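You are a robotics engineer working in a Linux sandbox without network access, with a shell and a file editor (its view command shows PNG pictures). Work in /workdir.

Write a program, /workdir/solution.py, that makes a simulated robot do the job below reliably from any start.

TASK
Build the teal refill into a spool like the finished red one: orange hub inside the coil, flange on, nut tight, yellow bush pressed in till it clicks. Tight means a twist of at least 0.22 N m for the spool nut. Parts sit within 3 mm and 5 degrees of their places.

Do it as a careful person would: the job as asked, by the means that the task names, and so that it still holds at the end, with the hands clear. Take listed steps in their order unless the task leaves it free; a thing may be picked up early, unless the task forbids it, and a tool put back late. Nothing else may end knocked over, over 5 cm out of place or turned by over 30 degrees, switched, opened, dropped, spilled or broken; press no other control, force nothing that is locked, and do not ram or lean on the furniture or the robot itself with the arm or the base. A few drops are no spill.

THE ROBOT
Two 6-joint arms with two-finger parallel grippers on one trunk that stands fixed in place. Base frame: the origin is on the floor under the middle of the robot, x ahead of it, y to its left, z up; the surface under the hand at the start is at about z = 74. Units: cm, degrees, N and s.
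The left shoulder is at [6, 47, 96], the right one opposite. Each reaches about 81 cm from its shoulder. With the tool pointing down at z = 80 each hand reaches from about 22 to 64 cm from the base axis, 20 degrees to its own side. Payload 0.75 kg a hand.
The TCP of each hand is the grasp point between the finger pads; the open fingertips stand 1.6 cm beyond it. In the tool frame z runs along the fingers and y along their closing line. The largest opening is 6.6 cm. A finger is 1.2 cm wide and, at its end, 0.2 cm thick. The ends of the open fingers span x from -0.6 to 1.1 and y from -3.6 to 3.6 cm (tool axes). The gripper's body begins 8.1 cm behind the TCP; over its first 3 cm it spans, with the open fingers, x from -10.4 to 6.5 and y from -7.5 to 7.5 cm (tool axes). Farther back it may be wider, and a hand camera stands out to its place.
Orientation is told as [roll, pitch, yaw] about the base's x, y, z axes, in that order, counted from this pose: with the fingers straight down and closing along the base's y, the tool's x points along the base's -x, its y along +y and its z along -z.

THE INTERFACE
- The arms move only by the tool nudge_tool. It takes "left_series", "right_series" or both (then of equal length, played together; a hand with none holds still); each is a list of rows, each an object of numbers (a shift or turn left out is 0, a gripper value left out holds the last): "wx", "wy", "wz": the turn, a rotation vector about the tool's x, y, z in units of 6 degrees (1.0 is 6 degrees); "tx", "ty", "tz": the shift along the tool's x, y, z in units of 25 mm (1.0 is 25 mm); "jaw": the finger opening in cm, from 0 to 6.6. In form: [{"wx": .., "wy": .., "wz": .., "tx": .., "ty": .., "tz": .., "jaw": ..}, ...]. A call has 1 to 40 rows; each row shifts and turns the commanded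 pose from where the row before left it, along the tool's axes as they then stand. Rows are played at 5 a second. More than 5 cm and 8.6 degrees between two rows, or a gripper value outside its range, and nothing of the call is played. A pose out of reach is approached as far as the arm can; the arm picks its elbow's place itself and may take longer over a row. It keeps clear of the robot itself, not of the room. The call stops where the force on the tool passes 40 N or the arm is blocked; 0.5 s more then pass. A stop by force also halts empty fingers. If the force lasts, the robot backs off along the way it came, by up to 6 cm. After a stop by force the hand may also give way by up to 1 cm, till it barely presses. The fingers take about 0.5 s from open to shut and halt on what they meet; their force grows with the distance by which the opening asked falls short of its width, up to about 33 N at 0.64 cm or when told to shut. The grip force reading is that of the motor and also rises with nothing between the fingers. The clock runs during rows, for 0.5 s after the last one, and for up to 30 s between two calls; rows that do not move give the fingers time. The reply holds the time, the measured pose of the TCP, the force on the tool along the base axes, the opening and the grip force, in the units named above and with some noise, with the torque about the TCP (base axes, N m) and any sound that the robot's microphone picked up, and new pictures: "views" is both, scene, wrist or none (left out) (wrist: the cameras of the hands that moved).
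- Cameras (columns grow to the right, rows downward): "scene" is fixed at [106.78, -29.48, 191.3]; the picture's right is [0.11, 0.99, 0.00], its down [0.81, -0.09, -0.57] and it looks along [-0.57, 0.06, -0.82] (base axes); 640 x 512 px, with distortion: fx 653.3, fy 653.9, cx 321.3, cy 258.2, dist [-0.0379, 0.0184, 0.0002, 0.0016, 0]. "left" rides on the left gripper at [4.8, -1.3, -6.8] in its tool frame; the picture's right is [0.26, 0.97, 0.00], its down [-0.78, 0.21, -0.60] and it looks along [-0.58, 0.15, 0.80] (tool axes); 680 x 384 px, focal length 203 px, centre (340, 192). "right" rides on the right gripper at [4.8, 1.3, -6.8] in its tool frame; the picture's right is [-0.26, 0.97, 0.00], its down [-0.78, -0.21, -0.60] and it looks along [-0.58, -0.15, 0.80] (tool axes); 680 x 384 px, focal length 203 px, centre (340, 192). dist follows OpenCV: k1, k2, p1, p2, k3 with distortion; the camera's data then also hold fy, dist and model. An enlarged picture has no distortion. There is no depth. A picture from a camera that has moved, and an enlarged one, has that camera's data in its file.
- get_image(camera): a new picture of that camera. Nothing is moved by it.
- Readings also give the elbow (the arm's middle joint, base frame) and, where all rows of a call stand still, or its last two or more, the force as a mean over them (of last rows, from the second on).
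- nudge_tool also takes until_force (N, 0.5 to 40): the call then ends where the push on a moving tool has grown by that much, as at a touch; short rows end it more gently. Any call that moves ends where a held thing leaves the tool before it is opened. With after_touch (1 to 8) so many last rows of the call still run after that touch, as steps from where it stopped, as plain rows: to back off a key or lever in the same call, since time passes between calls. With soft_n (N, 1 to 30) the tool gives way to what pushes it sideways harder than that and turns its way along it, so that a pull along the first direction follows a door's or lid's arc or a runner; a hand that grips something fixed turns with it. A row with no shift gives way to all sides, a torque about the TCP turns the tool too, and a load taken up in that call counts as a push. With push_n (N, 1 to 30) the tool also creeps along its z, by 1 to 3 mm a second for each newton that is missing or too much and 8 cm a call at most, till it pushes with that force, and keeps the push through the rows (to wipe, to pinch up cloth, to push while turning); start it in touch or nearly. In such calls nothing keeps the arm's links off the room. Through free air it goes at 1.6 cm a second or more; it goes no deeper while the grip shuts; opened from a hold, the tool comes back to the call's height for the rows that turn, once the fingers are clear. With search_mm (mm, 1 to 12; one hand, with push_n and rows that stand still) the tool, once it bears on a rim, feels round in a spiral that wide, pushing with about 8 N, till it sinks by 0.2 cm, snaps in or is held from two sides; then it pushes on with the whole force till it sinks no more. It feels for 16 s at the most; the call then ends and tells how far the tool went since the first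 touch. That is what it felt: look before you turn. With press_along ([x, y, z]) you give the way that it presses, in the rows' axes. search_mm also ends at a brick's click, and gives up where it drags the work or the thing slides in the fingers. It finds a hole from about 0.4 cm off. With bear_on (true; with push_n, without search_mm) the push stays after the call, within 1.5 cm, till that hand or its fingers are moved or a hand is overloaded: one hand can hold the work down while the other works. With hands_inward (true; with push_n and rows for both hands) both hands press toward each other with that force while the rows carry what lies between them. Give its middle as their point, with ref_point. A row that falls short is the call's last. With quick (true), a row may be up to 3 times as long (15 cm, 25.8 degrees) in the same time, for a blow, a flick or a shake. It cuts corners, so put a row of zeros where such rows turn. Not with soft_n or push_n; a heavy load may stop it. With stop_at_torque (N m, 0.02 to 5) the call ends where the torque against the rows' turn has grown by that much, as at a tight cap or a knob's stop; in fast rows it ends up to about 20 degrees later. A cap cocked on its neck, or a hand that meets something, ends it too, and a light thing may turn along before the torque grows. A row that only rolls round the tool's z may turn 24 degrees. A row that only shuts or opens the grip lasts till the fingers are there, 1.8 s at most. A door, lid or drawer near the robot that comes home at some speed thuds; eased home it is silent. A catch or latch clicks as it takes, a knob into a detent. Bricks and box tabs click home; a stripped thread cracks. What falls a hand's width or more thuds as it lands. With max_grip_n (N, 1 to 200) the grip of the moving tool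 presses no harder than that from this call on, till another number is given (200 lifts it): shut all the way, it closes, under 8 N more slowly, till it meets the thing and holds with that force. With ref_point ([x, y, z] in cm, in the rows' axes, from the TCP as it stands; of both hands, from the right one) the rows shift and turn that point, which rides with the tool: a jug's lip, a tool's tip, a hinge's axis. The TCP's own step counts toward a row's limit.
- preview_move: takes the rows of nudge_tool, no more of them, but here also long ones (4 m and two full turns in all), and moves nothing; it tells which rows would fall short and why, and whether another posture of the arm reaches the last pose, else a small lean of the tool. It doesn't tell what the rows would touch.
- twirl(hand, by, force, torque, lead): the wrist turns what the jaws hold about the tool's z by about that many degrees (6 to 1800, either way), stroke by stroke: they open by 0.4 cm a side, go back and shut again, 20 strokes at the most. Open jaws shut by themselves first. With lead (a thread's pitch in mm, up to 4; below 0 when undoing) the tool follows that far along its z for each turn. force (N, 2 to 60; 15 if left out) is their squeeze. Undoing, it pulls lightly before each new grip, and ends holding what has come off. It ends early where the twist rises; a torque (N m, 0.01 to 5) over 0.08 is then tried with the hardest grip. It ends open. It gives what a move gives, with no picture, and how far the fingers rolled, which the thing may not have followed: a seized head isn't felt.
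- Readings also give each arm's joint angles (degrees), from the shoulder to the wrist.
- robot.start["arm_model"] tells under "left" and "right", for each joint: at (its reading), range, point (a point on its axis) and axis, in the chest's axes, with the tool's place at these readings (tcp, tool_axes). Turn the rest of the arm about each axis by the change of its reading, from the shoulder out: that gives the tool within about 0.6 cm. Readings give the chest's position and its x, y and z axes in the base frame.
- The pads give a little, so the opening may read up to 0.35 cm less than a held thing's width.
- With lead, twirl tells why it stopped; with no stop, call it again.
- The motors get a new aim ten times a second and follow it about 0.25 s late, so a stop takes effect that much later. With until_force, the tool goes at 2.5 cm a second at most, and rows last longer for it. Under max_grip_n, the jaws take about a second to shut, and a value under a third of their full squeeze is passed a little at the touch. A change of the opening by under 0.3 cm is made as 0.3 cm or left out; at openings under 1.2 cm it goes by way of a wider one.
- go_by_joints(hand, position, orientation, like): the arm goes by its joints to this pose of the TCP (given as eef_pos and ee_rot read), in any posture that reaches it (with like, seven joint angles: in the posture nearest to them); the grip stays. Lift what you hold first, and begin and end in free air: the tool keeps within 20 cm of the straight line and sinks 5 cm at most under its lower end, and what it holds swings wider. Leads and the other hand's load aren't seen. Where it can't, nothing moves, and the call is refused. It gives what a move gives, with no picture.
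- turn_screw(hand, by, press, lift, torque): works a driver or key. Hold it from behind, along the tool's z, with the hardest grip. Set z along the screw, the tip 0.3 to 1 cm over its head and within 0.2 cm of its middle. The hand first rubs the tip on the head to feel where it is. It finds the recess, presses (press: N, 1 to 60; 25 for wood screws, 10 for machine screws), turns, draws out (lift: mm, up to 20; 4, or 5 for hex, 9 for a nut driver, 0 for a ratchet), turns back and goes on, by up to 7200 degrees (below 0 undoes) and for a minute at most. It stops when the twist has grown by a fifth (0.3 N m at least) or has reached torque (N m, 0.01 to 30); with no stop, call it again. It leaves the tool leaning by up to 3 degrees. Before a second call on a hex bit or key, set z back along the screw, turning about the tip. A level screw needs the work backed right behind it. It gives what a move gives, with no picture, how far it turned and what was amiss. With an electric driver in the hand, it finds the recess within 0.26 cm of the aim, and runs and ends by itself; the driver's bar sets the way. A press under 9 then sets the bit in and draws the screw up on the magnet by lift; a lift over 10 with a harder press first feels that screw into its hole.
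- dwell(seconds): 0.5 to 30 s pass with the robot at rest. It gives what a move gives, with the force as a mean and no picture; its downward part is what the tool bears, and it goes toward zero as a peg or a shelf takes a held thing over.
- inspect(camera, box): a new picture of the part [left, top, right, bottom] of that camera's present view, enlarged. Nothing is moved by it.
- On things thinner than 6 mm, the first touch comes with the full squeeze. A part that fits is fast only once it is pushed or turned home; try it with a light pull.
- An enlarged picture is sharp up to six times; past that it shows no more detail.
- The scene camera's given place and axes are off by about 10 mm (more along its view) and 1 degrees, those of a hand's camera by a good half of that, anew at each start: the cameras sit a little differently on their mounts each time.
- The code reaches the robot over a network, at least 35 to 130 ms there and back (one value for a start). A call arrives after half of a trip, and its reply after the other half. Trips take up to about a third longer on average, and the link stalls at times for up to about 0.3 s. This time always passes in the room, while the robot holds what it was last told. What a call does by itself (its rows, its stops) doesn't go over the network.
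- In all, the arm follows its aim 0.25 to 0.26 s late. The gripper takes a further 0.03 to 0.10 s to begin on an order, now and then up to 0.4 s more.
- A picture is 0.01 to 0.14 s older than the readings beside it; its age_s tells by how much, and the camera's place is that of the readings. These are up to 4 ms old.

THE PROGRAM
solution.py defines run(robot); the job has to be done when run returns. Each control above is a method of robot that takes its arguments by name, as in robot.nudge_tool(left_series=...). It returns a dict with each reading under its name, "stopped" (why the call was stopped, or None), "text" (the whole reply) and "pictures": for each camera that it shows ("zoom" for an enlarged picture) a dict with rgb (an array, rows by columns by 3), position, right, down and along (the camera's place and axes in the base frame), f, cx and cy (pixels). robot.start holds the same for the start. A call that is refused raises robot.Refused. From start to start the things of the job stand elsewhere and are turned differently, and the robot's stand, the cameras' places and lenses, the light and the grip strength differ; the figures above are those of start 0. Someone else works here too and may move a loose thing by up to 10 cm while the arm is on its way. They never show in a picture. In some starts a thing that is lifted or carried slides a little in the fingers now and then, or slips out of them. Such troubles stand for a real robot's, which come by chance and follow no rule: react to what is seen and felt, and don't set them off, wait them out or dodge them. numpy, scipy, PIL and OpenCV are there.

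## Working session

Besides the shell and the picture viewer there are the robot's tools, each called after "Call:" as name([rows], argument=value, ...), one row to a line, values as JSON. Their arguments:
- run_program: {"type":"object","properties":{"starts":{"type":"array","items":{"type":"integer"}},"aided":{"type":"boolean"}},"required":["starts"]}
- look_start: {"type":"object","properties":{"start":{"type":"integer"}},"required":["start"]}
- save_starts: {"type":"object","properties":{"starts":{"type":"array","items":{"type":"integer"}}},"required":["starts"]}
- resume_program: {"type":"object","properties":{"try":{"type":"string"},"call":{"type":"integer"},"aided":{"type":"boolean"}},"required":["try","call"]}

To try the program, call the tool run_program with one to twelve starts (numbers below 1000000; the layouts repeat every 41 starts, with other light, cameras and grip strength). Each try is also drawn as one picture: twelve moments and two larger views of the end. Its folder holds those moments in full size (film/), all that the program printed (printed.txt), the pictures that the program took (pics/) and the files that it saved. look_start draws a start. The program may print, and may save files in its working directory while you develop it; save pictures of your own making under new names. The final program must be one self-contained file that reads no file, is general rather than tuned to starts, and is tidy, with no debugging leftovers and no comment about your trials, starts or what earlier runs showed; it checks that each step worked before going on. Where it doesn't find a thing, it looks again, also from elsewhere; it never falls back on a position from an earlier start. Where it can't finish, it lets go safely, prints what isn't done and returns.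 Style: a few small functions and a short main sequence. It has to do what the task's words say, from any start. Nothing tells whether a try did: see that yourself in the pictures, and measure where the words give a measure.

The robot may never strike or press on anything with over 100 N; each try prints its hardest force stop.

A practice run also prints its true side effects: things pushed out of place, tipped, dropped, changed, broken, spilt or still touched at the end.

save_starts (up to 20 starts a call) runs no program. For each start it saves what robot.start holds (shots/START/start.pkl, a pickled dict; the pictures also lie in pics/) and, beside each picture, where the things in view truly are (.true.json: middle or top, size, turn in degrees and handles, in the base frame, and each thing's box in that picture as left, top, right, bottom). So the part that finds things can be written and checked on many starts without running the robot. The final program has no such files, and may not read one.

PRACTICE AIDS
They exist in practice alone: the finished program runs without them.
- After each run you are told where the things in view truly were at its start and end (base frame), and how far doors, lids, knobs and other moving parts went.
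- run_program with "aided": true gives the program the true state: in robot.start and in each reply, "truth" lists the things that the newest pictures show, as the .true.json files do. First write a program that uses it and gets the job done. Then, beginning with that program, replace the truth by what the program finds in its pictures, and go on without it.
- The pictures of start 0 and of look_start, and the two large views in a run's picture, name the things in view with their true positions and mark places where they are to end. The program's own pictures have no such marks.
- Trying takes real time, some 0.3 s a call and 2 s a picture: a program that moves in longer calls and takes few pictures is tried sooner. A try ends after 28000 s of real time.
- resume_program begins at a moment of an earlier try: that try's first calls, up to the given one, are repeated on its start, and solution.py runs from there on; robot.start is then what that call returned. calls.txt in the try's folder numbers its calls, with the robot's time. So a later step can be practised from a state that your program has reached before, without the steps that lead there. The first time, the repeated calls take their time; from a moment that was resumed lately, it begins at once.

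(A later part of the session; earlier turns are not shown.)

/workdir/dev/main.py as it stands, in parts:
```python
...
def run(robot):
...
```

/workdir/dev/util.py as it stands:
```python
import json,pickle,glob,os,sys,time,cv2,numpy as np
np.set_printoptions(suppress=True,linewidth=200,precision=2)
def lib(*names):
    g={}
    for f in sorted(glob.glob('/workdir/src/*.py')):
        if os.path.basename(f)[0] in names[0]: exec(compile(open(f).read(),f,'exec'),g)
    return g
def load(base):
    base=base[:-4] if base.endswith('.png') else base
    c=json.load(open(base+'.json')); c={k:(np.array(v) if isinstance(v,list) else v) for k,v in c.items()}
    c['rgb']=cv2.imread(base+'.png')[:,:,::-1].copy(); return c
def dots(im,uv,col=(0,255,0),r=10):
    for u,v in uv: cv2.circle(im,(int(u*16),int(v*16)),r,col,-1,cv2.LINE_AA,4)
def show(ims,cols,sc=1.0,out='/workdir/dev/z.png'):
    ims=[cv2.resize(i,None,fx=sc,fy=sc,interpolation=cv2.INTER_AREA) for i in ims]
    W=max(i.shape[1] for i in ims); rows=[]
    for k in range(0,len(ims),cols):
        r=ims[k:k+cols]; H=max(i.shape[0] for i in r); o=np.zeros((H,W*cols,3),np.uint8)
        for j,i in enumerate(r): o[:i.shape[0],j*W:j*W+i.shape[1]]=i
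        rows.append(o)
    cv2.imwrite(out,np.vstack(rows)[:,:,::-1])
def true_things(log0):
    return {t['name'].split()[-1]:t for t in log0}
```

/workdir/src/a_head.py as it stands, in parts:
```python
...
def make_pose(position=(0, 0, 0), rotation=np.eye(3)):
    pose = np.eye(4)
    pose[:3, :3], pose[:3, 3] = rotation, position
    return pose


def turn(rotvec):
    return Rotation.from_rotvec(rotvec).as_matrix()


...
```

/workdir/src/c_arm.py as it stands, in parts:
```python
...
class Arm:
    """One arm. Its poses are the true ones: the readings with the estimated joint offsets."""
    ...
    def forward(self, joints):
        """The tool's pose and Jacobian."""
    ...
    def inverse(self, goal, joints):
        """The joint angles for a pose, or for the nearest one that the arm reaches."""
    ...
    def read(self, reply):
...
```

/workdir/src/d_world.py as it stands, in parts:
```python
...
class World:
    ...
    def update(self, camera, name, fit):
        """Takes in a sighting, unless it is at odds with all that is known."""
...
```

View /workdir/dev/z.png

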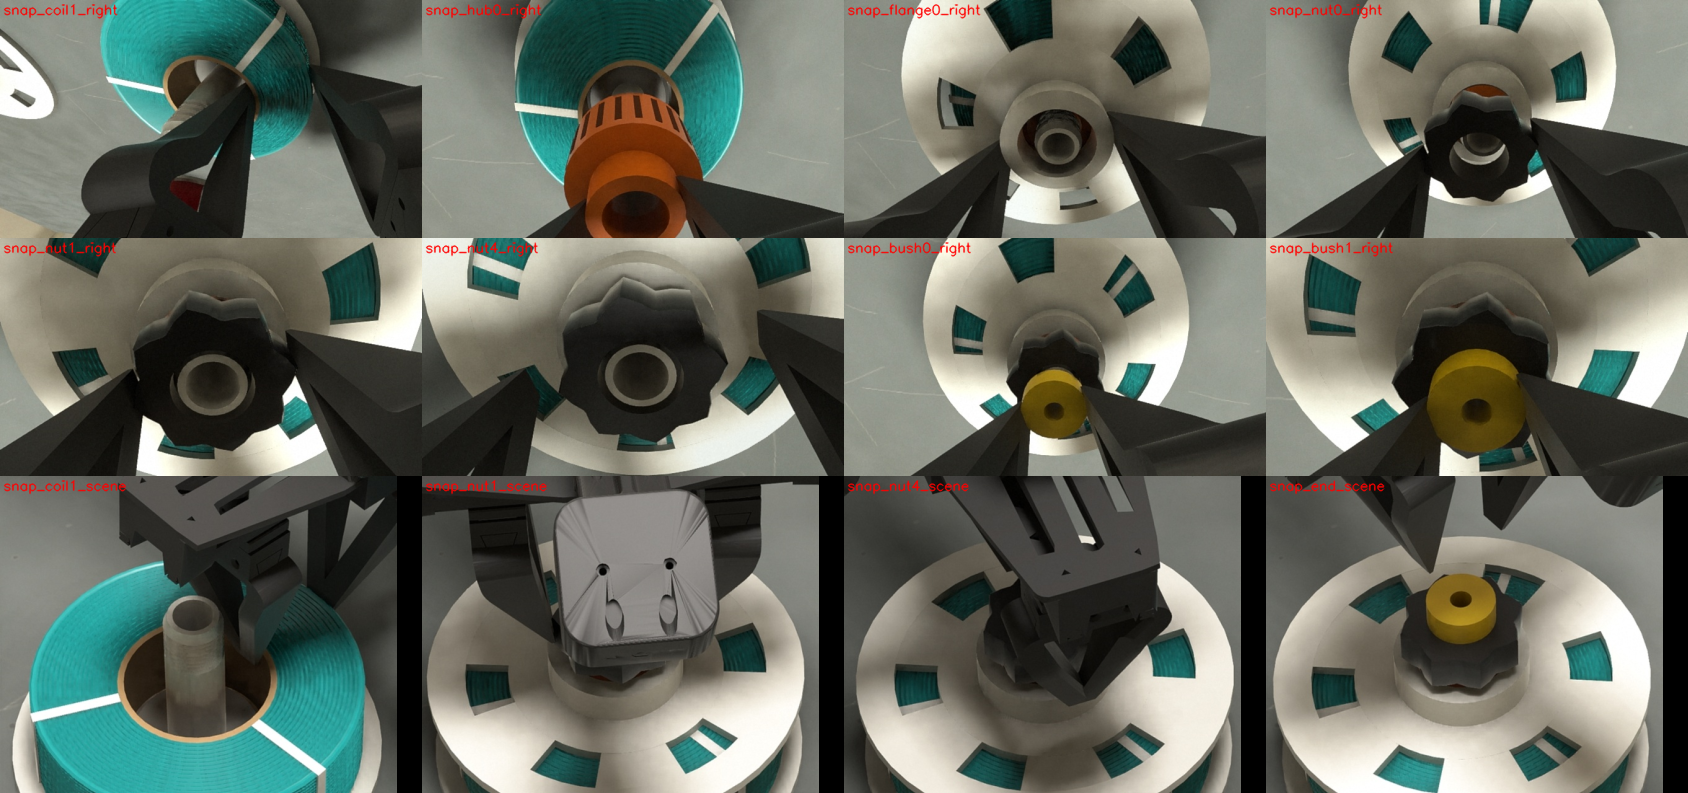

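```bash
cd /workdir
cat > dev/t_lag.py <<'EOF'
import sys; sys.path.insert(0,'/workdir/dev')
from util import *
globals().update(lib('abc'))
class R: pass
def moves(run):
    f=open(run+'/moves.pkl','rb')
    while True:
        try: yield pickle.load(f)
        except EOFError: return
def series(run,side):
    s=int(run.split('start')[-1]); r=R(); r.start=pickle.load(open(f'shots/{s%41}/start.pkl','rb')); a=Arm(r,side)
    C=None; out=[]
    for n,fn,sd,k,o in moves(run):
        if sd!=side: continue
        if fn!='nudge_tool' or o['stopped']: break
        a.read(o); q=a.joints
        if C is None: C=a.forward(q)[0]; qp=q; qcp=q; continue
        for r_ in k[side+'_series']:
            C=C@make_pose([2.5*r_.get(x,0) for x in('tx','ty','tz')],turn(np.radians([6*r_.get(x,0) for x in('wx','wy','wz')])))
        qc=a.inverse(C,q); Wr=np.r_[np.array(o[side+'_ft_force'])/100,o[side+'_ft_torque']]
        out.append(np.r_[n,np.degrees(np.r_[qc-qcp,q-qp]),a.forward(q)[1].T@Wr]); qp=q;qcp=qc
    return np.array(out)
if __name__=='__main__':
    D=series(sys.argv[1],'right')
    for d in D:
        if int(sys.argv[2])<=d[0]<=int(sys.argv[3]): print('%3d'%d[0],' | '.join('%6.2f %6.2f %5.2f'%(d[1+j],d[7+j],d[13+j]) for j in range(6)))
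EOF
python3 dev/t_lag.py runs/011_start85 68 184
```

```text
 69  -0.06  -0.07  0.58 |  -4.43  -4.88  4.42 |  -5.14  -4.29  2.00 |  -0.02  -0.02  0.22 |   9.56   8.77 -0.44 |   0.01   0.16  0.02
 71 -43.66 -43.48  0.01 | -43.29 -44.49  0.30 |  71.30  70.56 -3.43 |   1.49   2.11  0.11 | -27.47 -27.41 -2.00 |  -1.08  -1.56 -0.01
 75   9.58   9.19 -0.17 |  -0.15  -0.22  0.32 |   0.42   0.42 -2.55 |  -2.48  -2.27  0.13 |   0.54   0.40 -1.75 |   2.81   2.95  0.08
 79  -0.00   0.32  0.26 |  -0.00  -0.04  0.23 |   0.00   0.07 -2.01 |   0.00  -0.29 -0.03 |  -0.45  -0.07 -1.18 |  -1.26  -1.27 -0.11
 80   0.00  -0.03  0.35 |   0.00  -0.01  0.66 |  -0.00   0.00 -1.01 |  -0.41  -0.05  0.31 |  -0.22   0.02 -0.67 |   2.80   2.58  0.06
 81  -0.00   0.05 -0.01 |  -0.00  -0.02  0.56 |   0.00  -0.00 -1.38 |  -0.31  -0.76  0.09 |  -0.24  -0.41 -1.01 |  -0.74  -0.13  0.04
 82   0.00  -0.01  0.27 |   0.00  -0.07  0.26 |  -0.00   0.07 -1.33 |   0.51   0.55  0.03 |   0.45  -0.04 -0.99 |   0.00  -0.39 -0.04
 83   0.00  -0.05  0.57 |   0.00   0.04  0.49 |  -0.00  -0.02 -1.03 |  -0.34  -0.32  0.09 |   0.13   0.28 -1.09 |   0.80   0.68 -0.12
 84  -0.00   0.02  0.04 |  -0.00  -0.01  0.88 |   0.00   0.02 -0.20 |   0.40   0.09 -0.17 |  -0.41   0.01 -0.35 |  -0.97  -0.54 -0.10
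 85   0.00  -0.06  0.44 |  -0.00  -0.03  0.50 |  -0.00   0.05 -1.66 |   0.12   0.58  0.05 |  -0.17  -0.47 -1.04 |   0.48  -0.07 -0.08
 86   0.00  -0.07  0.05 |   3.66   2.71 -1.43 |   1.16   0.87 -1.76 |  -0.59  -0.47  0.18 |  -3.06  -2.96 -0.25 |   0.49   0.71  0.07
 87  -0.00  -0.04  0.20 |   0.00   0.17 -1.57 |  -0.00   0.08 -1.56 |   0.39   0.08 -0.00 |   0.48  -0.02 -0.49 |  -1.05  -1.08 -0.05
 88   0.00  -0.00 -0.28 |  -1.55  -0.47  1.15 |  -0.01   0.10 -1.40 |   0.21   0.03 -0.13 |   0.18   0.55 -1.56 |   0.65   0.68 -0.03
 89  -0.00   0.04 -0.28 |  -0.00   0.00  0.29 |   0.00  -0.02 -1.84 |   0.20   0.13 -0.25 |  -0.71  -0.48 -0.99 |  -0.86  -0.36 -0.09
 95   0.05  -0.04  0.46 |  12.09  10.83 -1.92 |   3.81   3.60 -1.73 |  -0.11   0.58  0.00 | -14.72 -14.82 -0.13 |   0.36  -0.60 -0.10
 99   0.00   0.08  0.10 |   0.00   0.23 -1.21 |  -0.00   0.04 -0.25 |  -0.00  -0.17  0.06 |  -0.00   0.03  0.08 |   0.00   0.23  0.02
100   0.01  -0.07  0.19 |  -5.45  -4.36  2.82 |  -1.63  -0.79  1.89 |  -0.02  -0.11 -0.01 |   5.38   4.94 -0.02 |   0.03   0.11 -0.02
101   0.01  -0.03 -0.02 |  -5.99  -6.02  2.56 |  -2.41  -2.41  2.30 |  -0.03  -0.21  0.12 |   8.41   8.52  0.14 |   0.04   0.49  0.09
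104  -0.00   0.12  0.07 |   0.00  -0.05  2.17 |  -0.00  -0.17  1.84 |   0.00   0.02  0.18 |   0.00   0.13  0.02 |  -0.00  -0.19  0.10
105 -40.99 -40.63 -0.02 |  10.27   9.35  0.09 | -14.91 -14.50  1.73 |   0.40   1.01 -0.11 |  14.40  14.27  1.25 |  -1.83  -2.10 -0.04
107  -0.16  -0.17  0.17 |  10.03   9.89 -2.14 |   4.61   3.46 -1.94 |  -0.92  -0.63  0.20 | -14.83 -14.31 -0.23 |   1.03   0.57  0.05
109   0.38   0.01 -0.36 |   0.14   0.32 -1.80 |   0.52   0.48 -2.20 |  -0.01  -0.09 -0.08 |  -0.36  -0.39 -0.49 |  -0.54  -0.13  0.01
110   0.10   0.04  0.13 |   4.45   4.34 -1.59 |   0.29   0.47 -1.05 |  -0.15   0.06 -0.08 |  -4.80  -4.81  0.07 |   0.59  -0.01 -0.07
112   0.00  -0.00 -0.38 |   0.00  -0.02 -2.93 |  -0.00   0.13 -2.44 |  -0.00  -0.02  0.02 |   0.00  -0.42 -0.27 |   0.00   0.20  0.02
114   0.06   0.08 -0.42 |  -5.78  -4.32  3.28 |  -1.08  -0.25  2.11 |   0.09  -0.01 -0.08 |   5.16   4.86 -0.04 |  -0.07   0.30  0.06
116   0.08   0.01 -0.29 |  -8.99  -8.94  3.23 |  -2.92  -2.88  2.02 |   0.12  -0.22 -0.10 |  11.91  12.02 -0.32 |  -0.10   0.06  0.01
118  24.04  23.91  0.05 |  -3.25  -3.68  0.67 |   5.63   4.72 -2.10 |  -0.11   0.10  0.18 |  -2.12  -1.73 -1.42 |  -0.28  -0.69  0.04
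123  16.55  16.78 -0.19 |  -1.56  -1.41  0.76 |   2.50   2.30 -1.35 |  -0.03  -0.72  0.10 |  -0.62  -0.56 -1.39 |  -0.03   0.72  0.09
128   0.00   0.02 -0.08 |  -0.20  -0.19  0.44 |  -0.00  -0.01 -2.93 |   0.42  -0.01 -0.20 |   0.48   0.10 -2.30 |  -0.54  -0.27 -0.08
129  -0.47  -0.16  0.07 |   0.00  -0.04  0.55 |  -0.00   0.06 -3.50 |   0.81   0.91 -0.07 |   0.08   0.14 -2.31 |  -0.58  -0.82 -0.06
130   0.00  -0.09  0.20 |  -0.00  -0.01  0.74 |   0.00  -0.01 -1.77 |  -0.43  -0.00  0.24 |  -0.42  -0.09 -1.17 |   0.69   0.21  0.01
131  -0.01  -0.23  0.59 |   6.24   4.95 -1.54 |   2.19   2.13 -1.31 |  -0.08   0.09  0.07 |  -7.40  -7.38  0.02 |   0.08  -0.09 -0.09
132   0.44   0.32 -0.36 |   0.14   0.12 -1.59 |   0.00   0.10 -1.54 |  -0.17  -0.28  0.04 |  -0.00  -0.22 -0.10 |   0.17   0.51  0.08
139  -0.25  -0.05  0.02 |   2.70   2.73 -1.76 |   0.81   0.55 -1.20 |   0.33   0.12  0.01 |  -3.59  -3.38  0.08 |  -0.61  -0.22  0.02
143   0.00   0.02  0.02 |   0.00   0.17 -1.43 |  -0.00   0.03 -0.91 |  -0.00   0.02  0.00 |  -0.00  -0.00 -0.09 |   0.00   0.00 -0.00
144   0.01  -0.03  0.08 |  -5.01  -3.90  2.90 |  -1.68  -0.60  2.07 |  -0.16  -0.03 -0.09 |   4.99   4.41 -0.11 |   0.41  -0.20 -0.07
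145   0.00  -0.09 -0.13 |  -5.05  -5.19  2.37 |  -2.24  -2.18  1.61 |  -0.01   0.04 -0.00 |   7.29   7.35 -0.35 |   0.02   0.18  0.02
148  -0.00   0.01 -0.05 |   0.00  -0.04  2.27 |  -0.00  -0.04  1.89 |   0.00  -0.13  0.09 |   0.00   0.09 -0.07 |  -0.00   0.09  0.04
149  41.26  41.22  0.34 |  35.27  34.66  1.77 | -57.48 -57.93  5.11 |  -0.06  -0.58 -0.04 |  23.95  24.32  3.46 |  32.44  32.68 -0.00
151  -0.72  -0.61  0.57 |   5.62   5.54 -2.14 |   5.66   4.68 -1.68 |   0.65   0.35  0.03 | -11.78 -11.24 -0.29 |  -0.71  -0.59 -0.08
153  -0.12  -0.18  0.38 |   3.23   3.40 -1.20 |   0.48   0.56  0.35 |   0.65   0.62 -0.05 |  -3.50  -3.46  0.94 |   0.53   0.23 -0.10
154  -0.01  -0.11  0.30 |  -0.01   0.06  1.51 |  -1.13  -0.32  4.91 |  -0.20   0.08 -0.11 |   0.75   0.21  3.20 |  -0.55  -0.24 -0.01
156   0.00  -0.01  0.44 |   0.00   0.08  0.84 |  -0.00  -0.35  3.12 |  -0.00   0.02 -0.06 |   0.00   0.14  2.03 |   0.00  -0.11 -0.06
158  -0.04  -0.05 -0.20 |  -4.30  -2.65  3.83 |  -0.37  -0.16  1.02 |  -0.03  -0.01  0.04 |   3.43   3.39 -0.95 |   0.43   0.37  0.04
160  -0.07  -0.04  0.03 |  -5.59  -5.44  3.59 |  -3.06  -3.19  1.64 |  -0.04  -0.16 -0.00 |   8.66   8.78 -0.45 |   0.05   0.14 -0.00
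162 -49.28 -48.95  0.17 | -36.07 -37.51 -0.17 |  62.22  62.16 -3.32 |   2.21   2.91  0.09 | -24.60 -24.81 -1.72 |  -3.00  -3.25 -0.03
168   8.70   8.40 -0.12 |   5.20   4.10  1.07 |  -6.42  -5.52  4.23 |  -3.01  -2.81 -0.02 |   2.58   2.06  1.91 |   3.85   3.95  0.04
172   0.39   0.42 -0.20 |  -2.96  -1.63  0.36 |   2.69   1.49 -3.43 |  -0.62  -0.87  0.03 |  -3.34  -2.62 -2.12 |   0.71   0.83  0.02
173  -0.00   0.06 -0.26 |   0.00  -0.08 -0.15 |   0.37   0.32 -4.06 |   0.00   0.03  0.08 |  -0.41  -0.38 -2.19 |  -0.00   0.03  0.06
174  -0.00  -0.00 -0.16 |   0.00  -0.06  0.65 |  -0.00   0.23 -2.14 |  -0.17  -0.21  0.07 |   0.38  -0.05 -1.85 |   0.27   0.13  0.07
175   0.00   0.00 -0.03 |  -0.00  -0.01  0.68 |   0.00   0.02 -1.38 |   0.22  -0.00 -0.15 |  -0.48  -0.01 -0.97 |   0.09   0.00 -0.09
176   0.00  -0.00  0.08 |  -0.00  -0.04  0.42 |   0.00   0.20 -2.09 |   0.04   0.12 -0.09 |  -0.25  -0.87 -1.49 |   0.10   0.30 -0.06
177  -0.00   0.06  0.10 |   0.00  -0.09  0.48 |  -0.00  -0.04 -1.25 |  -0.24  -0.06 -0.07 |   0.53   0.56 -1.22 |  -0.53  -0.39 -0.08
178   0.00  -0.04 -0.26 |  -0.00  -0.03  0.14 |   0.00   0.05 -2.81 |  -0.13  -0.16  0.10 |  -0.42  -0.32 -1.57 |   0.80   0.55  0.11
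179  -0.32  -0.12  0.58 |   3.90   3.06 -1.73 |   0.59   0.18 -1.72 |   0.44   0.37  0.14 |  -2.62  -2.14 -0.10 |  -0.72  -0.60 -0.06
183  -0.70  -0.63  0.18 |   0.66   0.47  0.82 |  -2.20  -1.09  3.78 |   1.75   1.59 -0.19 |   3.02   2.25  1.75 |  -2.04  -1.76 -0.11
184   0.00  -0.04  0.18 |   0.27   0.41  0.85 |  -0.46  -0.61  3.89 |  -0.32  -0.22  0.03 |   0.53   0.69  1.81 |   0.00  -0.07  0.02
```

```bash
cd /workdir && sed -n 186,192p runs/011_start85/calls.txt; python3 -c "
import pickle; s=pickle.load(open('shots/3/start.pkl','rb')); print(s['arm_model']['right']['range'])"; grep "^\[187\]" runs/011_start85/calls.log
cat > solution.py <<'EOF'
import numpy as np
def run(robot):
    f=open("log.txt","w")
    def log(tag,o,truth=True):
        T=""
        if truth:
            t={x["name"].split()[-1]:x for x in robot.get_image(camera="right").get("truth") or []}
            T=" ".join("%s %s y%s t%s"%(n,t[n]["centre"],t[n]["yaw"],t[n]["tilt"]) for n in ("nut","half") if n in t)
        extra=[l for l in o["text"].split("\n") if not l.startswith(("clock","left_","right_","chest","stopped"))]
        print(tag,"t%.0f"%o["clock"],o["right_eef_pos"],"q6",o["right_joint angles"][6],"F",o["right_ft_force"],"Tz",o["right_ft_torque"][2],"gap",o["right_finger_gap"],T,(o["stopped"] or "")[:90],extra or "",file=f,flush=True)
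        return o
    n=lambda rows,**k: robot.nudge_tool(right_series=rows,**k)
    o=log("start",n([{},{}]))
    for k in range(8):
        q0=o["right_joint angles"][6]
        try: o=log("turn",n([{"wz":2}]*15+[{},{}],push_n=8,stop_at_torque=0.15))
        except robot.Refused as e: print("refused",e,file=f); o=log("turn",n([{"wz":2}]*15+[{},{}],push_n=8))
        done=abs(o["right_joint angles"][6]-q0)
        if done<150:
            for j in range(14):
                o=log(" creep",n([{"wz":0.5},{},{},{}]))
                if abs(o["right_ft_torque"][2])>0.5: break
            break
        o=log("open",n([{"jaw":5.6},{},{}]),False)
        o=log("back",n([{"wz":-3.75}]*8+[{}]),False)
        o=log("shut",n([{"jaw":0},{},{}]),False)
EOF
```

```text
186 170.4 s inspect
187 173.2 s nudge_tool
188 173.2 s inspect
189 173.5 s inspect
190 173.5 s inspect
191 186.7 s twirl
192 186.8 s inspect
[[-175.0, 175.0], [-104.0, 70.0], [0.0, 0.0], [2.0, 178.0], [-175.0, 175.0], [-105.0, 126.0], [-175.0, 175.0]]
[187] t173.2 nudge r n11 {'until_force': 10} p[37.46, -37.91, 82.37] r[1.2, 2.4, -22.4] F[-3.2, -0.6, 0.8] T[-0.19, -0.36, 0.1] gap 4.45 gf 33.1
```

Call:
resume_program(try="011_start85", call=187, aided=true)

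```text
start 85: the program ran to its end; ended at 198 s after 32 calls; force stops 0; side effects: rf nut is still touched; picture: runs/012_start85/film.png
truly, at the start (base frame, cm): empty spool half middle [37.0, -37.8, 77.8], turned 178.0 degrees; teal refill coil middle [44.0, -19.5, 75.8], turned 41.0 degrees; orange hub middle [42.3, -2.5, 76.7], turned -89.0 degrees; top flange middle [38.6, -61.7, 74.9], turned -115.0 degrees; spool nut middle [35.0, -2.7, 75.1], turned -89.0 degrees; yellow bush middle [29.6, -2.9, 75.5], turned -89.0 degrees; purple parts tray middle [36.8, -2.7, 74.7], turned -89.0 degrees; finished red spool middle [62.1, -46.6, 78.3], turned -97.0 degrees
truly, at the end (base frame, cm): empty spool half middle [38.5, -38.2, 77.8], turned 173.0 degrees; teal refill coil middle [38.5, -38.1, 76.2], turned 17.0 degrees; orange hub middle [38.4, -38.2, 77.3], turned -129.0 degrees; top flange middle [38.4, -38.2, 78.9], turned -79.0 degrees; spool nut middle [38.5, -38.2, 81.0], turned 84.0 degrees; yellow bush middle [29.6, -2.9, 75.5], turned -89.0 degrees; finished red spool middle [62.1, -46.6, 78.3], turned -97.0 degrees; purple parts tray middle [36.8, -2.7, 74.7], turned -89.0 degrees
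```

```bash
cd /workdir && cut -c1-330 runs/012_start85/log.txt
```

```text
start t174 [37.48, -37.92, 82.39] q6 34.5 F [-3.2, -0.2, -0.4] Tz 0.03 gap 4.45 nut [37.3, -37.8, 81.1] y-129.0 t0 half [37.3, -37.8, 77.8] y178.0 t0  ["right joints allow a turn about the tool's z of: [140.0, -210.0]"]
turn t179 [37.77, -37.69, 82.23] q6 175.0 F [-6.7, 0.0, 16.5] Tz 0.23 gap 4.42 nut [38.0, -37.5, 81.0] y91.0 t0 half [38.0, -37.5, 77.8] y176.0 t0  ['right hand out of reach, approached as far as the arm can: row 12 (row 12: joint 6 at its end (1 is at the shoulder); short by 0.0 cm and 2.0 degrees)', "right joints allow a turn 
 creep t180 [37.77, -37.69, 82.23] q6 175.1 F [-4.4, 0.6, 15.6] Tz 0.19 gap 4.42 nut [38.0, -37.5, 81.0] y91.0 t0 half [38.0, -37.5, 77.8] y176.0 t0  ['right hand out of reach, approached as far as the arm can: row 1 (row 1: joint 6 at its end (1 is at the shoulder); short by 0.1 cm and 3.0 degrees)', "right joints allow a turn 
 creep t181 [37.83, -37.68, 82.24] q6 174.9 F [-1.8, 2.2, 15.7] Tz 0.18 gap 4.42 nut [38.1, -37.5, 81.0] y90.0 t0 half [38.1, -37.5, 77.8] y175.0 t0  ["right joints allow a turn about the tool's z of: [0.0, -350.0]"]
 creep t183 [37.83, -37.68, 82.23] q6 175.1 F [-3.1, 1.3, 14.4] Tz 0.19 gap 4.42 nut [38.1, -37.5, 81.0] y89.0 t0 half [38.1, -37.5, 77.8] y175.0 t0  ["right joints allow a turn about the tool's z of: [0.0, -350.0]"]
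 creep t184 [37.84, -37.69, 82.22] q6 175.1 F [-4.0, 2.1, 14.5] Tz 0.2 gap 4.45 nut [38.1, -37.5, 81.0] y89.0 t0 half [38.1, -37.5, 77.8] y175.0 t0  ["right joints allow a turn about the tool's z of: [0.0, -350.0]"]
 creep t186 [37.91, -37.73, 82.2] q6 175.1 F [-2.3, 3.8, 14.1] Tz 0.11 gap 4.45 nut [38.1, -37.5, 81.0] y88.0 t0 half [38.1, -37.5, 77.8] y175.0 t0  ["right joints allow a turn about the tool's z of: [0.0, -350.0]"]
 creep t187 [37.95, -37.76, 82.19] q6 175.1 F [0.1, 3.2, 12.9] Tz 0.11 gap 4.45 nut [38.2, -37.5, 81.0] y88.0 t0 half [38.2, -37.5, 77.8] y174.0 t0  ["right joints allow a turn about the tool's z of: [0.0, -350.0]"]
 creep t188 [38.02, -37.81, 82.16] q6 175.2 F [3.4, 5.5, 12.8] Tz 0.19 gap 4.48 nut [38.3, -37.6, 81.0] y87.0 t0 half [38.3, -37.6, 77.8] y174.0 t0  ["right joints allow a turn about the tool's z of: [0.0, -350.0]"]
 creep t190 [38.12, -38.11, 82.16] q6 175.0 F [0.7, 3.2, 11.4] Tz 0.15 gap 4.48 nut [38.4, -37.9, 81.0] y87.0 t0 half [38.4, -37.9, 77.8] y174.0 t0  ["right joints allow a turn about the tool's z of: [0.0, -350.0]"]
 creep t191 [38.12, -38.11, 82.15] q6 175.1 F [-4.4, 4.4, 13.7] Tz 0.15 gap 4.48 nut [38.4, -37.9, 81.0] y86.0 t0 half [38.4, -37.9, 77.8] y174.0 t0  ["right joints allow a turn about the tool's z of: [0.0, -350.0]"]
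 creep t192 [38.12, -38.12, 82.13] q6 175.0 F [2.5, 5.2, 14.2] Tz 0.18 gap 4.45 nut [38.4, -37.9, 81.0] y86.0 t0 half [38.4, -37.9, 77.8] y174.0 t0  ["right joints allow a turn about the tool's z of: [0.0, -350.0]"]
 creep t194 [38.19, -38.28, 82.11] q6 174.8 F [3.2, 4.5, 14.2] Tz 0.21 gap 4.45 nut [38.5, -38.0, 81.0] y85.0 t0 half [38.5, -38.0, 77.8] y173.0 t0  ["right joints allow a turn about the tool's z of: [0.0, -350.0]"]
 creep t195 [38.19, -38.29, 82.1] q6 175.0 F [5.1, 5.3, 13.7] Tz 0.19 gap 4.45 nut [38.5, -38.0, 81.0] y85.0 t0 half [38.5, -38.0, 77.8] y173.0 t0  ["right joints allow a turn about the tool's z of: [0.0, -350.0]"]
 creep t197 [38.19, -38.36, 82.09] q6 175.1 F [0.9, 4.2, 13.4] Tz 0.18 gap 4.45 nut [38.5, -38.1, 81.0] y84.0 t0 half [38.5, -38.1, 77.8] y173.0 t0  ["right joints allow a turn about the tool's z of: [0.0, -350.0]"]
 creep t198 [38.27, -38.45, 82.06] q6 175.1 F [3.7, 4.9, 15.4] Tz 0.24 gap 4.45 nut [38.5, -38.2, 81.0] y84.0 t0 half [38.5, -38.2, 77.8] y173.0 t0  ["right joints allow a turn about the tool's z of: [0.0, -350.0]"]
```

```bash
cd /workdir && cat > solution.py <<'EOF'
import numpy as np
def run(robot):
    f=open("log.txt","w")
    def log(tag,o,truth=True):
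        T=""
        if truth:
            t={x["name"].split()[-1]:x for x in robot.get_image(camera="right").get("truth") or []}
            T=" ".join("%s %s y%s t%s"%(n,t[n]["centre"],t[n]["yaw"],t[n]["tilt"]) for n in ("nut","half") if n in t)
        extra=[l for l in o["text"].split("\n") if not l.startswith(("clock","left_","right_","chest","stopped","right joints"))]
        print(tag,"t%.0f"%o["clock"],o["right_eef_pos"],"q6",o["right_joint angles"][6],"F",o["right_ft_force"],"Tz",o["right_ft_torque"][2],"gap",o["right_finger_gap"],T,(o["stopped"] or "")[:70],extra or "",file=f,flush=True)
        return o
    n=lambda rows,**k: robot.nudge_tool(right_series=rows,**k)
    o=log("start",n([{},{}]))
    for k in range(9):
        q0=o["right_joint angles"][6]; want=min(90,160-q0)
        o=log("turn",n([{"wz":want/60}]*10+[{},{}],push_n=4,stop_at_torque=0.2)) if k%1==0 else o
        o=log("turn",n([{"wz":want/60*(k>0)+1e-3}]*10+[{},{}],push_n=4,stop_at_torque=0.2)) if not o["stopped"] else o
        if o["stopped"]:
            for j in range(16):
                o=log(" creep",n([{"wz":0.5},{},{},{}]))
                if abs(o["right_ft_torque"][2])>0.6: break
            break
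        o=log("open",n([{"jaw":5.6},{},{}]),False)
        o=log("back",n([{"wz":-3.75}]*8+[{}]),False)
        o=log("shut",n([{"jaw":0},{},{}]),False)
EOF
```

```text
(no output)
```

Call:
resume_program(try="011_start85", call=187, aided=true)

```text
start 85: the program ran to its end; ended at 286 s after 65 calls; force stops 0; side effects: rf flange is still touched; picture: runs/013_start85/film.png
truly, at the start (base frame, cm): empty spool half middle [37.0, -37.8, 77.8], turned 178.0 degrees; teal refill coil middle [44.0, -19.5, 75.8], turned 41.0 degrees; orange hub middle [42.3, -2.5, 76.7], turned -89.0 degrees; top flange middle [38.6, -61.7, 74.9], turned -115.0 degrees; spool nut middle [35.0, -2.7, 75.1], turned -89.0 degrees; yellow bush middle [29.6, -2.9, 75.5], turned -89.0 degrees; purple parts tray middle [36.8, -2.7, 74.7], turned -89.0 degrees; finished red spool middle [62.1, -46.6, 78.3], turned -97.0 degrees
truly, at the end (base frame, cm): empty spool half middle [38.0, -37.6, 77.8], turned 173.0 degrees; teal refill coil middle [38.0, -37.7, 76.2], turned 17.0 degrees; top flange middle [38.1, -37.6, 78.9], turned 86.0 degrees; spool nut middle [38.0, -37.6, 80.9], turned -106.0 degrees; yellow bush middle [29.6, -2.9, 75.5], turned -89.0 degrees; finished red spool middle [62.1, -46.6, 78.3], turned -97.0 degrees; purple parts tray middle [36.8, -2.7, 74.7], turned -89.0 degrees
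```

```bash
cd /workdir && cut -c1-270 runs/013_start85/log.txt
```

```text
start t174 [37.48, -37.92, 82.39] q6 34.5 F [-3.2, -0.2, -0.4] Tz 0.03 gap 4.45 nut [37.3, -37.8, 81.1] y-129.0 t0 half [37.3, -37.8, 77.8] y178.0 t0  
turn t178 [37.74, -37.82, 82.29] q6 123.8 F [-3.6, -0.5, 11.5] Tz 0.04 gap 4.42 nut [37.8, -37.5, 81.0] y142.0 t0 half [37.8, -37.5, 77.8] y177.0 t0  
turn t181 [37.74, -37.82, 82.28] q6 123.8 F [-3.0, -0.6, 8.2] Tz 0.06 gap 4.42 nut [37.8, -37.5, 81.0] y142.0 t0 half [37.8, -37.5, 77.8] y177.0 t0  
open t183 [37.64, -37.84, 82.12] q6 124.2 F [-1.7, 0.2, 4.4] Tz 0.02 gap 5.63   
back t185 [37.62, -37.87, 82.02] q6 -54.9 F [2.6, 0.4, 2.7] Tz -0.02 gap 5.63   
shut t186 [37.63, -37.87, 82.01] q6 -55.1 F [0.5, -0.3, 4.3] Tz -0.09 gap 4.38   
turn t190 [37.62, -37.57, 81.95] q6 33.6 F [-3.8, 0.4, 14.8] Tz 0.15 gap 4.38 nut [37.9, -37.6, 81.0] y53.0 t0 half [37.9, -37.6, 77.8] y177.0 t0  
turn t193 [37.86, -37.64, 81.87] q6 124.2 F [-2.8, -0.7, 12.4] Tz 0.07 gap 4.38 nut [37.8, -37.8, 80.9] y-37.0 t0 half [37.8, -37.8, 77.8] y177.0 t0  
open t195 [37.65, -37.73, 81.51] q6 124.3 F [2.1, 0.6, 4.8] Tz 0.13 gap 5.57   
back t197 [37.51, -37.82, 81.33] q6 -55.1 F [-3.2, -0.4, 1.1] Tz -0.11 gap 5.57   
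shut t198 [37.5, -37.81, 81.32] q6 -55.5 F [3.2, 2.1, 1.9] Tz 0.1 gap 4.74   
turn t202 [37.75, -38.08, 81.18] q6 33.9 F [-0.7, -2.9, 9.1] Tz 0.12 gap 4.74 nut [37.4, -38.0, 80.9] y-53.0 t0 half [37.4, -38.0, 77.8] y178.0 t0  
turn t205 [37.63, -37.81, 80.99] q6 124.3 F [-0.3, -1.0, 5.2] Tz 0.04 gap 4.74 nut [37.8, -37.5, 80.9] y-104.0 t0 half [37.8, -37.5, 77.8] y173.0 t0  
open t206 [37.61, -37.78, 80.95] q6 124.2 F [-0.4, 0.5, 1.5] Tz 0.08 gap 5.63   
back t209 [37.59, -37.83, 80.91] q6 -55.2 F [-1.2, -0.6, 2.1] Tz -0.01 gap 5.63   
shut t210 [37.58, -37.85, 80.91] q6 -55.6 F [-3.0, -1.4, 3.7] Tz 0.11 gap 4.74   
turn t213 [37.58, -37.58, 80.8] q6 33.7 F [0.8, 2.2, 9.7] Tz 0.15 gap 4.74 nut [37.9, -37.5, 80.9] y-106.0 t0 half [37.9, -37.5, 77.8] y173.0 t0  
turn t216 [37.78, -37.42, 80.78] q6 123.8 F [1.6, 2.6, 8.2] Tz 0.17 gap 4.74 nut [37.9, -37.5, 80.9] y-106.0 t0 half [37.9, -37.5, 77.8] y173.0 t0  
open t218 [37.75, -37.58, 80.6] q6 124.9 F [1.1, -0.2, 3.1] Tz -0.07 gap 5.63   
back t220 [37.56, -37.77, 80.52] q6 -55.3 F [3.8, 0.1, 3.3] Tz 0.01 gap 5.63   
shut t221 [37.6, -37.76, 80.51] q6 -55.2 F [5.9, 0.7, 6.8] Tz 0.11 gap 4.74   
turn t224 [37.7, -37.59, 80.47] q6 34.0 F [1.1, 1.4, 8.6] Tz 0.25 gap 4.74 nut [37.8, -37.5, 80.9] y-106.0 t0 half [37.8, -37.5, 77.8] y173.0 t0  
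turn t227 [37.77, -37.43, 80.47] q6 123.6 F [-2.2, 1.1, 6.1] Tz 0.14 gap 4.74 nut [37.8, -37.5, 80.9] y-106.0 t0 half [37.8, -37.5, 77.8] y173.0 t0  
open t229 [37.74, -37.72, 80.34] q6 124.7 F [0.2, 1.3, 2.7] Tz 0.09 gap 5.66   
back t231 [37.63, -37.81, 80.23] q6 -54.7 F [-0.2, -0.8, 3.8] Tz 0.02 gap 5.66   
shut t232 [37.6, -37.83, 80.22] q6 -55.3 F [-4.9, -1.4, 3.5] Tz -0.04 gap 4.77   
turn t237 [37.67, -37.48, 80.3] q6 34.6 F [-1.2, 1.3, 8.8] Tz 0.14 gap 4.77 nut [38.0, -37.3, 80.9] y-105.0 t0 half [38.0, -37.3, 77.8] y174.0 t0  
turn t241 [37.87, -37.26, 80.34] q6 124.6 F [-2.0, 2.3, 9.2] Tz 0.13 gap 4.77 nut [38.0, -37.4, 80.9] y-106.0 t0 half [38.0, -37.4, 77.8] y174.0 t0  
open t242 [37.84, -37.47, 80.14] q6 124.7 F [-0.1, 1.3, 5.4] Tz -0.05 gap 5.57   
back t245 [37.77, -37.78, 80.16] q6 -54.4 F [-4.2, -1.7, 7.4] Tz -0.19 gap 5.54   
shut t246 [37.78, -37.78, 80.16] q6 -54.6 F [-1.0, -0.8, 8.1] Tz -0.11 gap 4.83   
turn t251 [37.79, -37.59, 80.15] q6 34.1 F [2.7, 0.7, 7.9] Tz 0.13 gap 4.83 nut [37.9, -37.4, 80.9] y-106.0 t0 half [37.9, -37.4, 77.8] y173.0 t0  
turn t255 [37.87, -37.45, 80.16] q6 124.3 F [-4.0, 0.2, 7.8] Tz 0.08 gap 4.83 nut [37.9, -37.7, 80.9] y-105.0 t0 half [37.9, -37.7, 77.8] y174.0 t0  
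open t256 [37.92, -37.5, 80.15] q6 124.6 F [5.2, 2.2, 9.6] Tz 0.08 gap 5.6   
back t259 [37.96, -38.11, 80.15] q6 -54.4 F [-0.1, -1.9, 6.4] Tz -0.01 gap 5.66   
shut t260 [37.95, -38.02, 80.15] q6 -54.6 F [2.0, -0.1, 9.9] Tz -0.09 gap 4.86   
turn t265 [37.94, -37.8, 80.14] q6 34.2 F [-1.1, -0.2, 9.2] Tz 0.22 gap 4.86 nut [38.1, -37.7, 80.9] y-106.0 t0 half [38.1, -37.7, 77.8] y173.0 t0  
turn t268 [37.96, -37.52, 80.14] q6 124.0 F [-0.7, 0.4, 6.2] Tz 0.22 gap 4.86 nut [38.1, -37.7, 80.9] y-106.0 t0 half [38.1, -37.7, 77.8] y173.0 t0  
open t269 [37.9, -37.56, 80.16] q6 124.7 F [-3.1, -0.5, 8.1] Tz -0.04 gap 5.57   
back t272 [38.02, -38.1, 80.16] q6 -54.4 F [2.8, -1.7, 9.8] Tz 0.07 gap 5.6   
shut t273 [38.01, -38.02, 80.15] q6 -55.0 F [-1.3, -1.5, 9.5] Tz 0.1 gap 4.77   
turn t278 [37.89, -37.78, 80.13] q6 34.1 F [2.0, -0.1, 10.0] Tz 0.18 gap 4.77 nut [38.1, -37.6, 80.9] y-106.0 t0 half [38.1, -37.6, 77.8] y173.0 t0  
turn t281 [37.89, -37.48, 80.14] q6 124.7 F [-1.2, 1.5, 7.6] Tz 0.06 gap 4.77 nut [38.0, -37.7, 80.9] y-106.0 t0 half [38.0, -37.7, 77.8] y173.0 t0  
open t282 [37.91, -37.51, 80.15] q6 124.6 F [0.7, 1.7, 8.5] Tz 0.16 gap 5.57   
back t285 [37.96, -38.14, 80.15] q6 -54.3 F [-1.7, -1.9, 11.3] Tz -0.02 gap 5.6   
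shut t286 [37.94, -38.05, 80.15] q6 -54.7 F [-5.0, -3.2, 8.7] Tz 0.09 gap 4.74   
```

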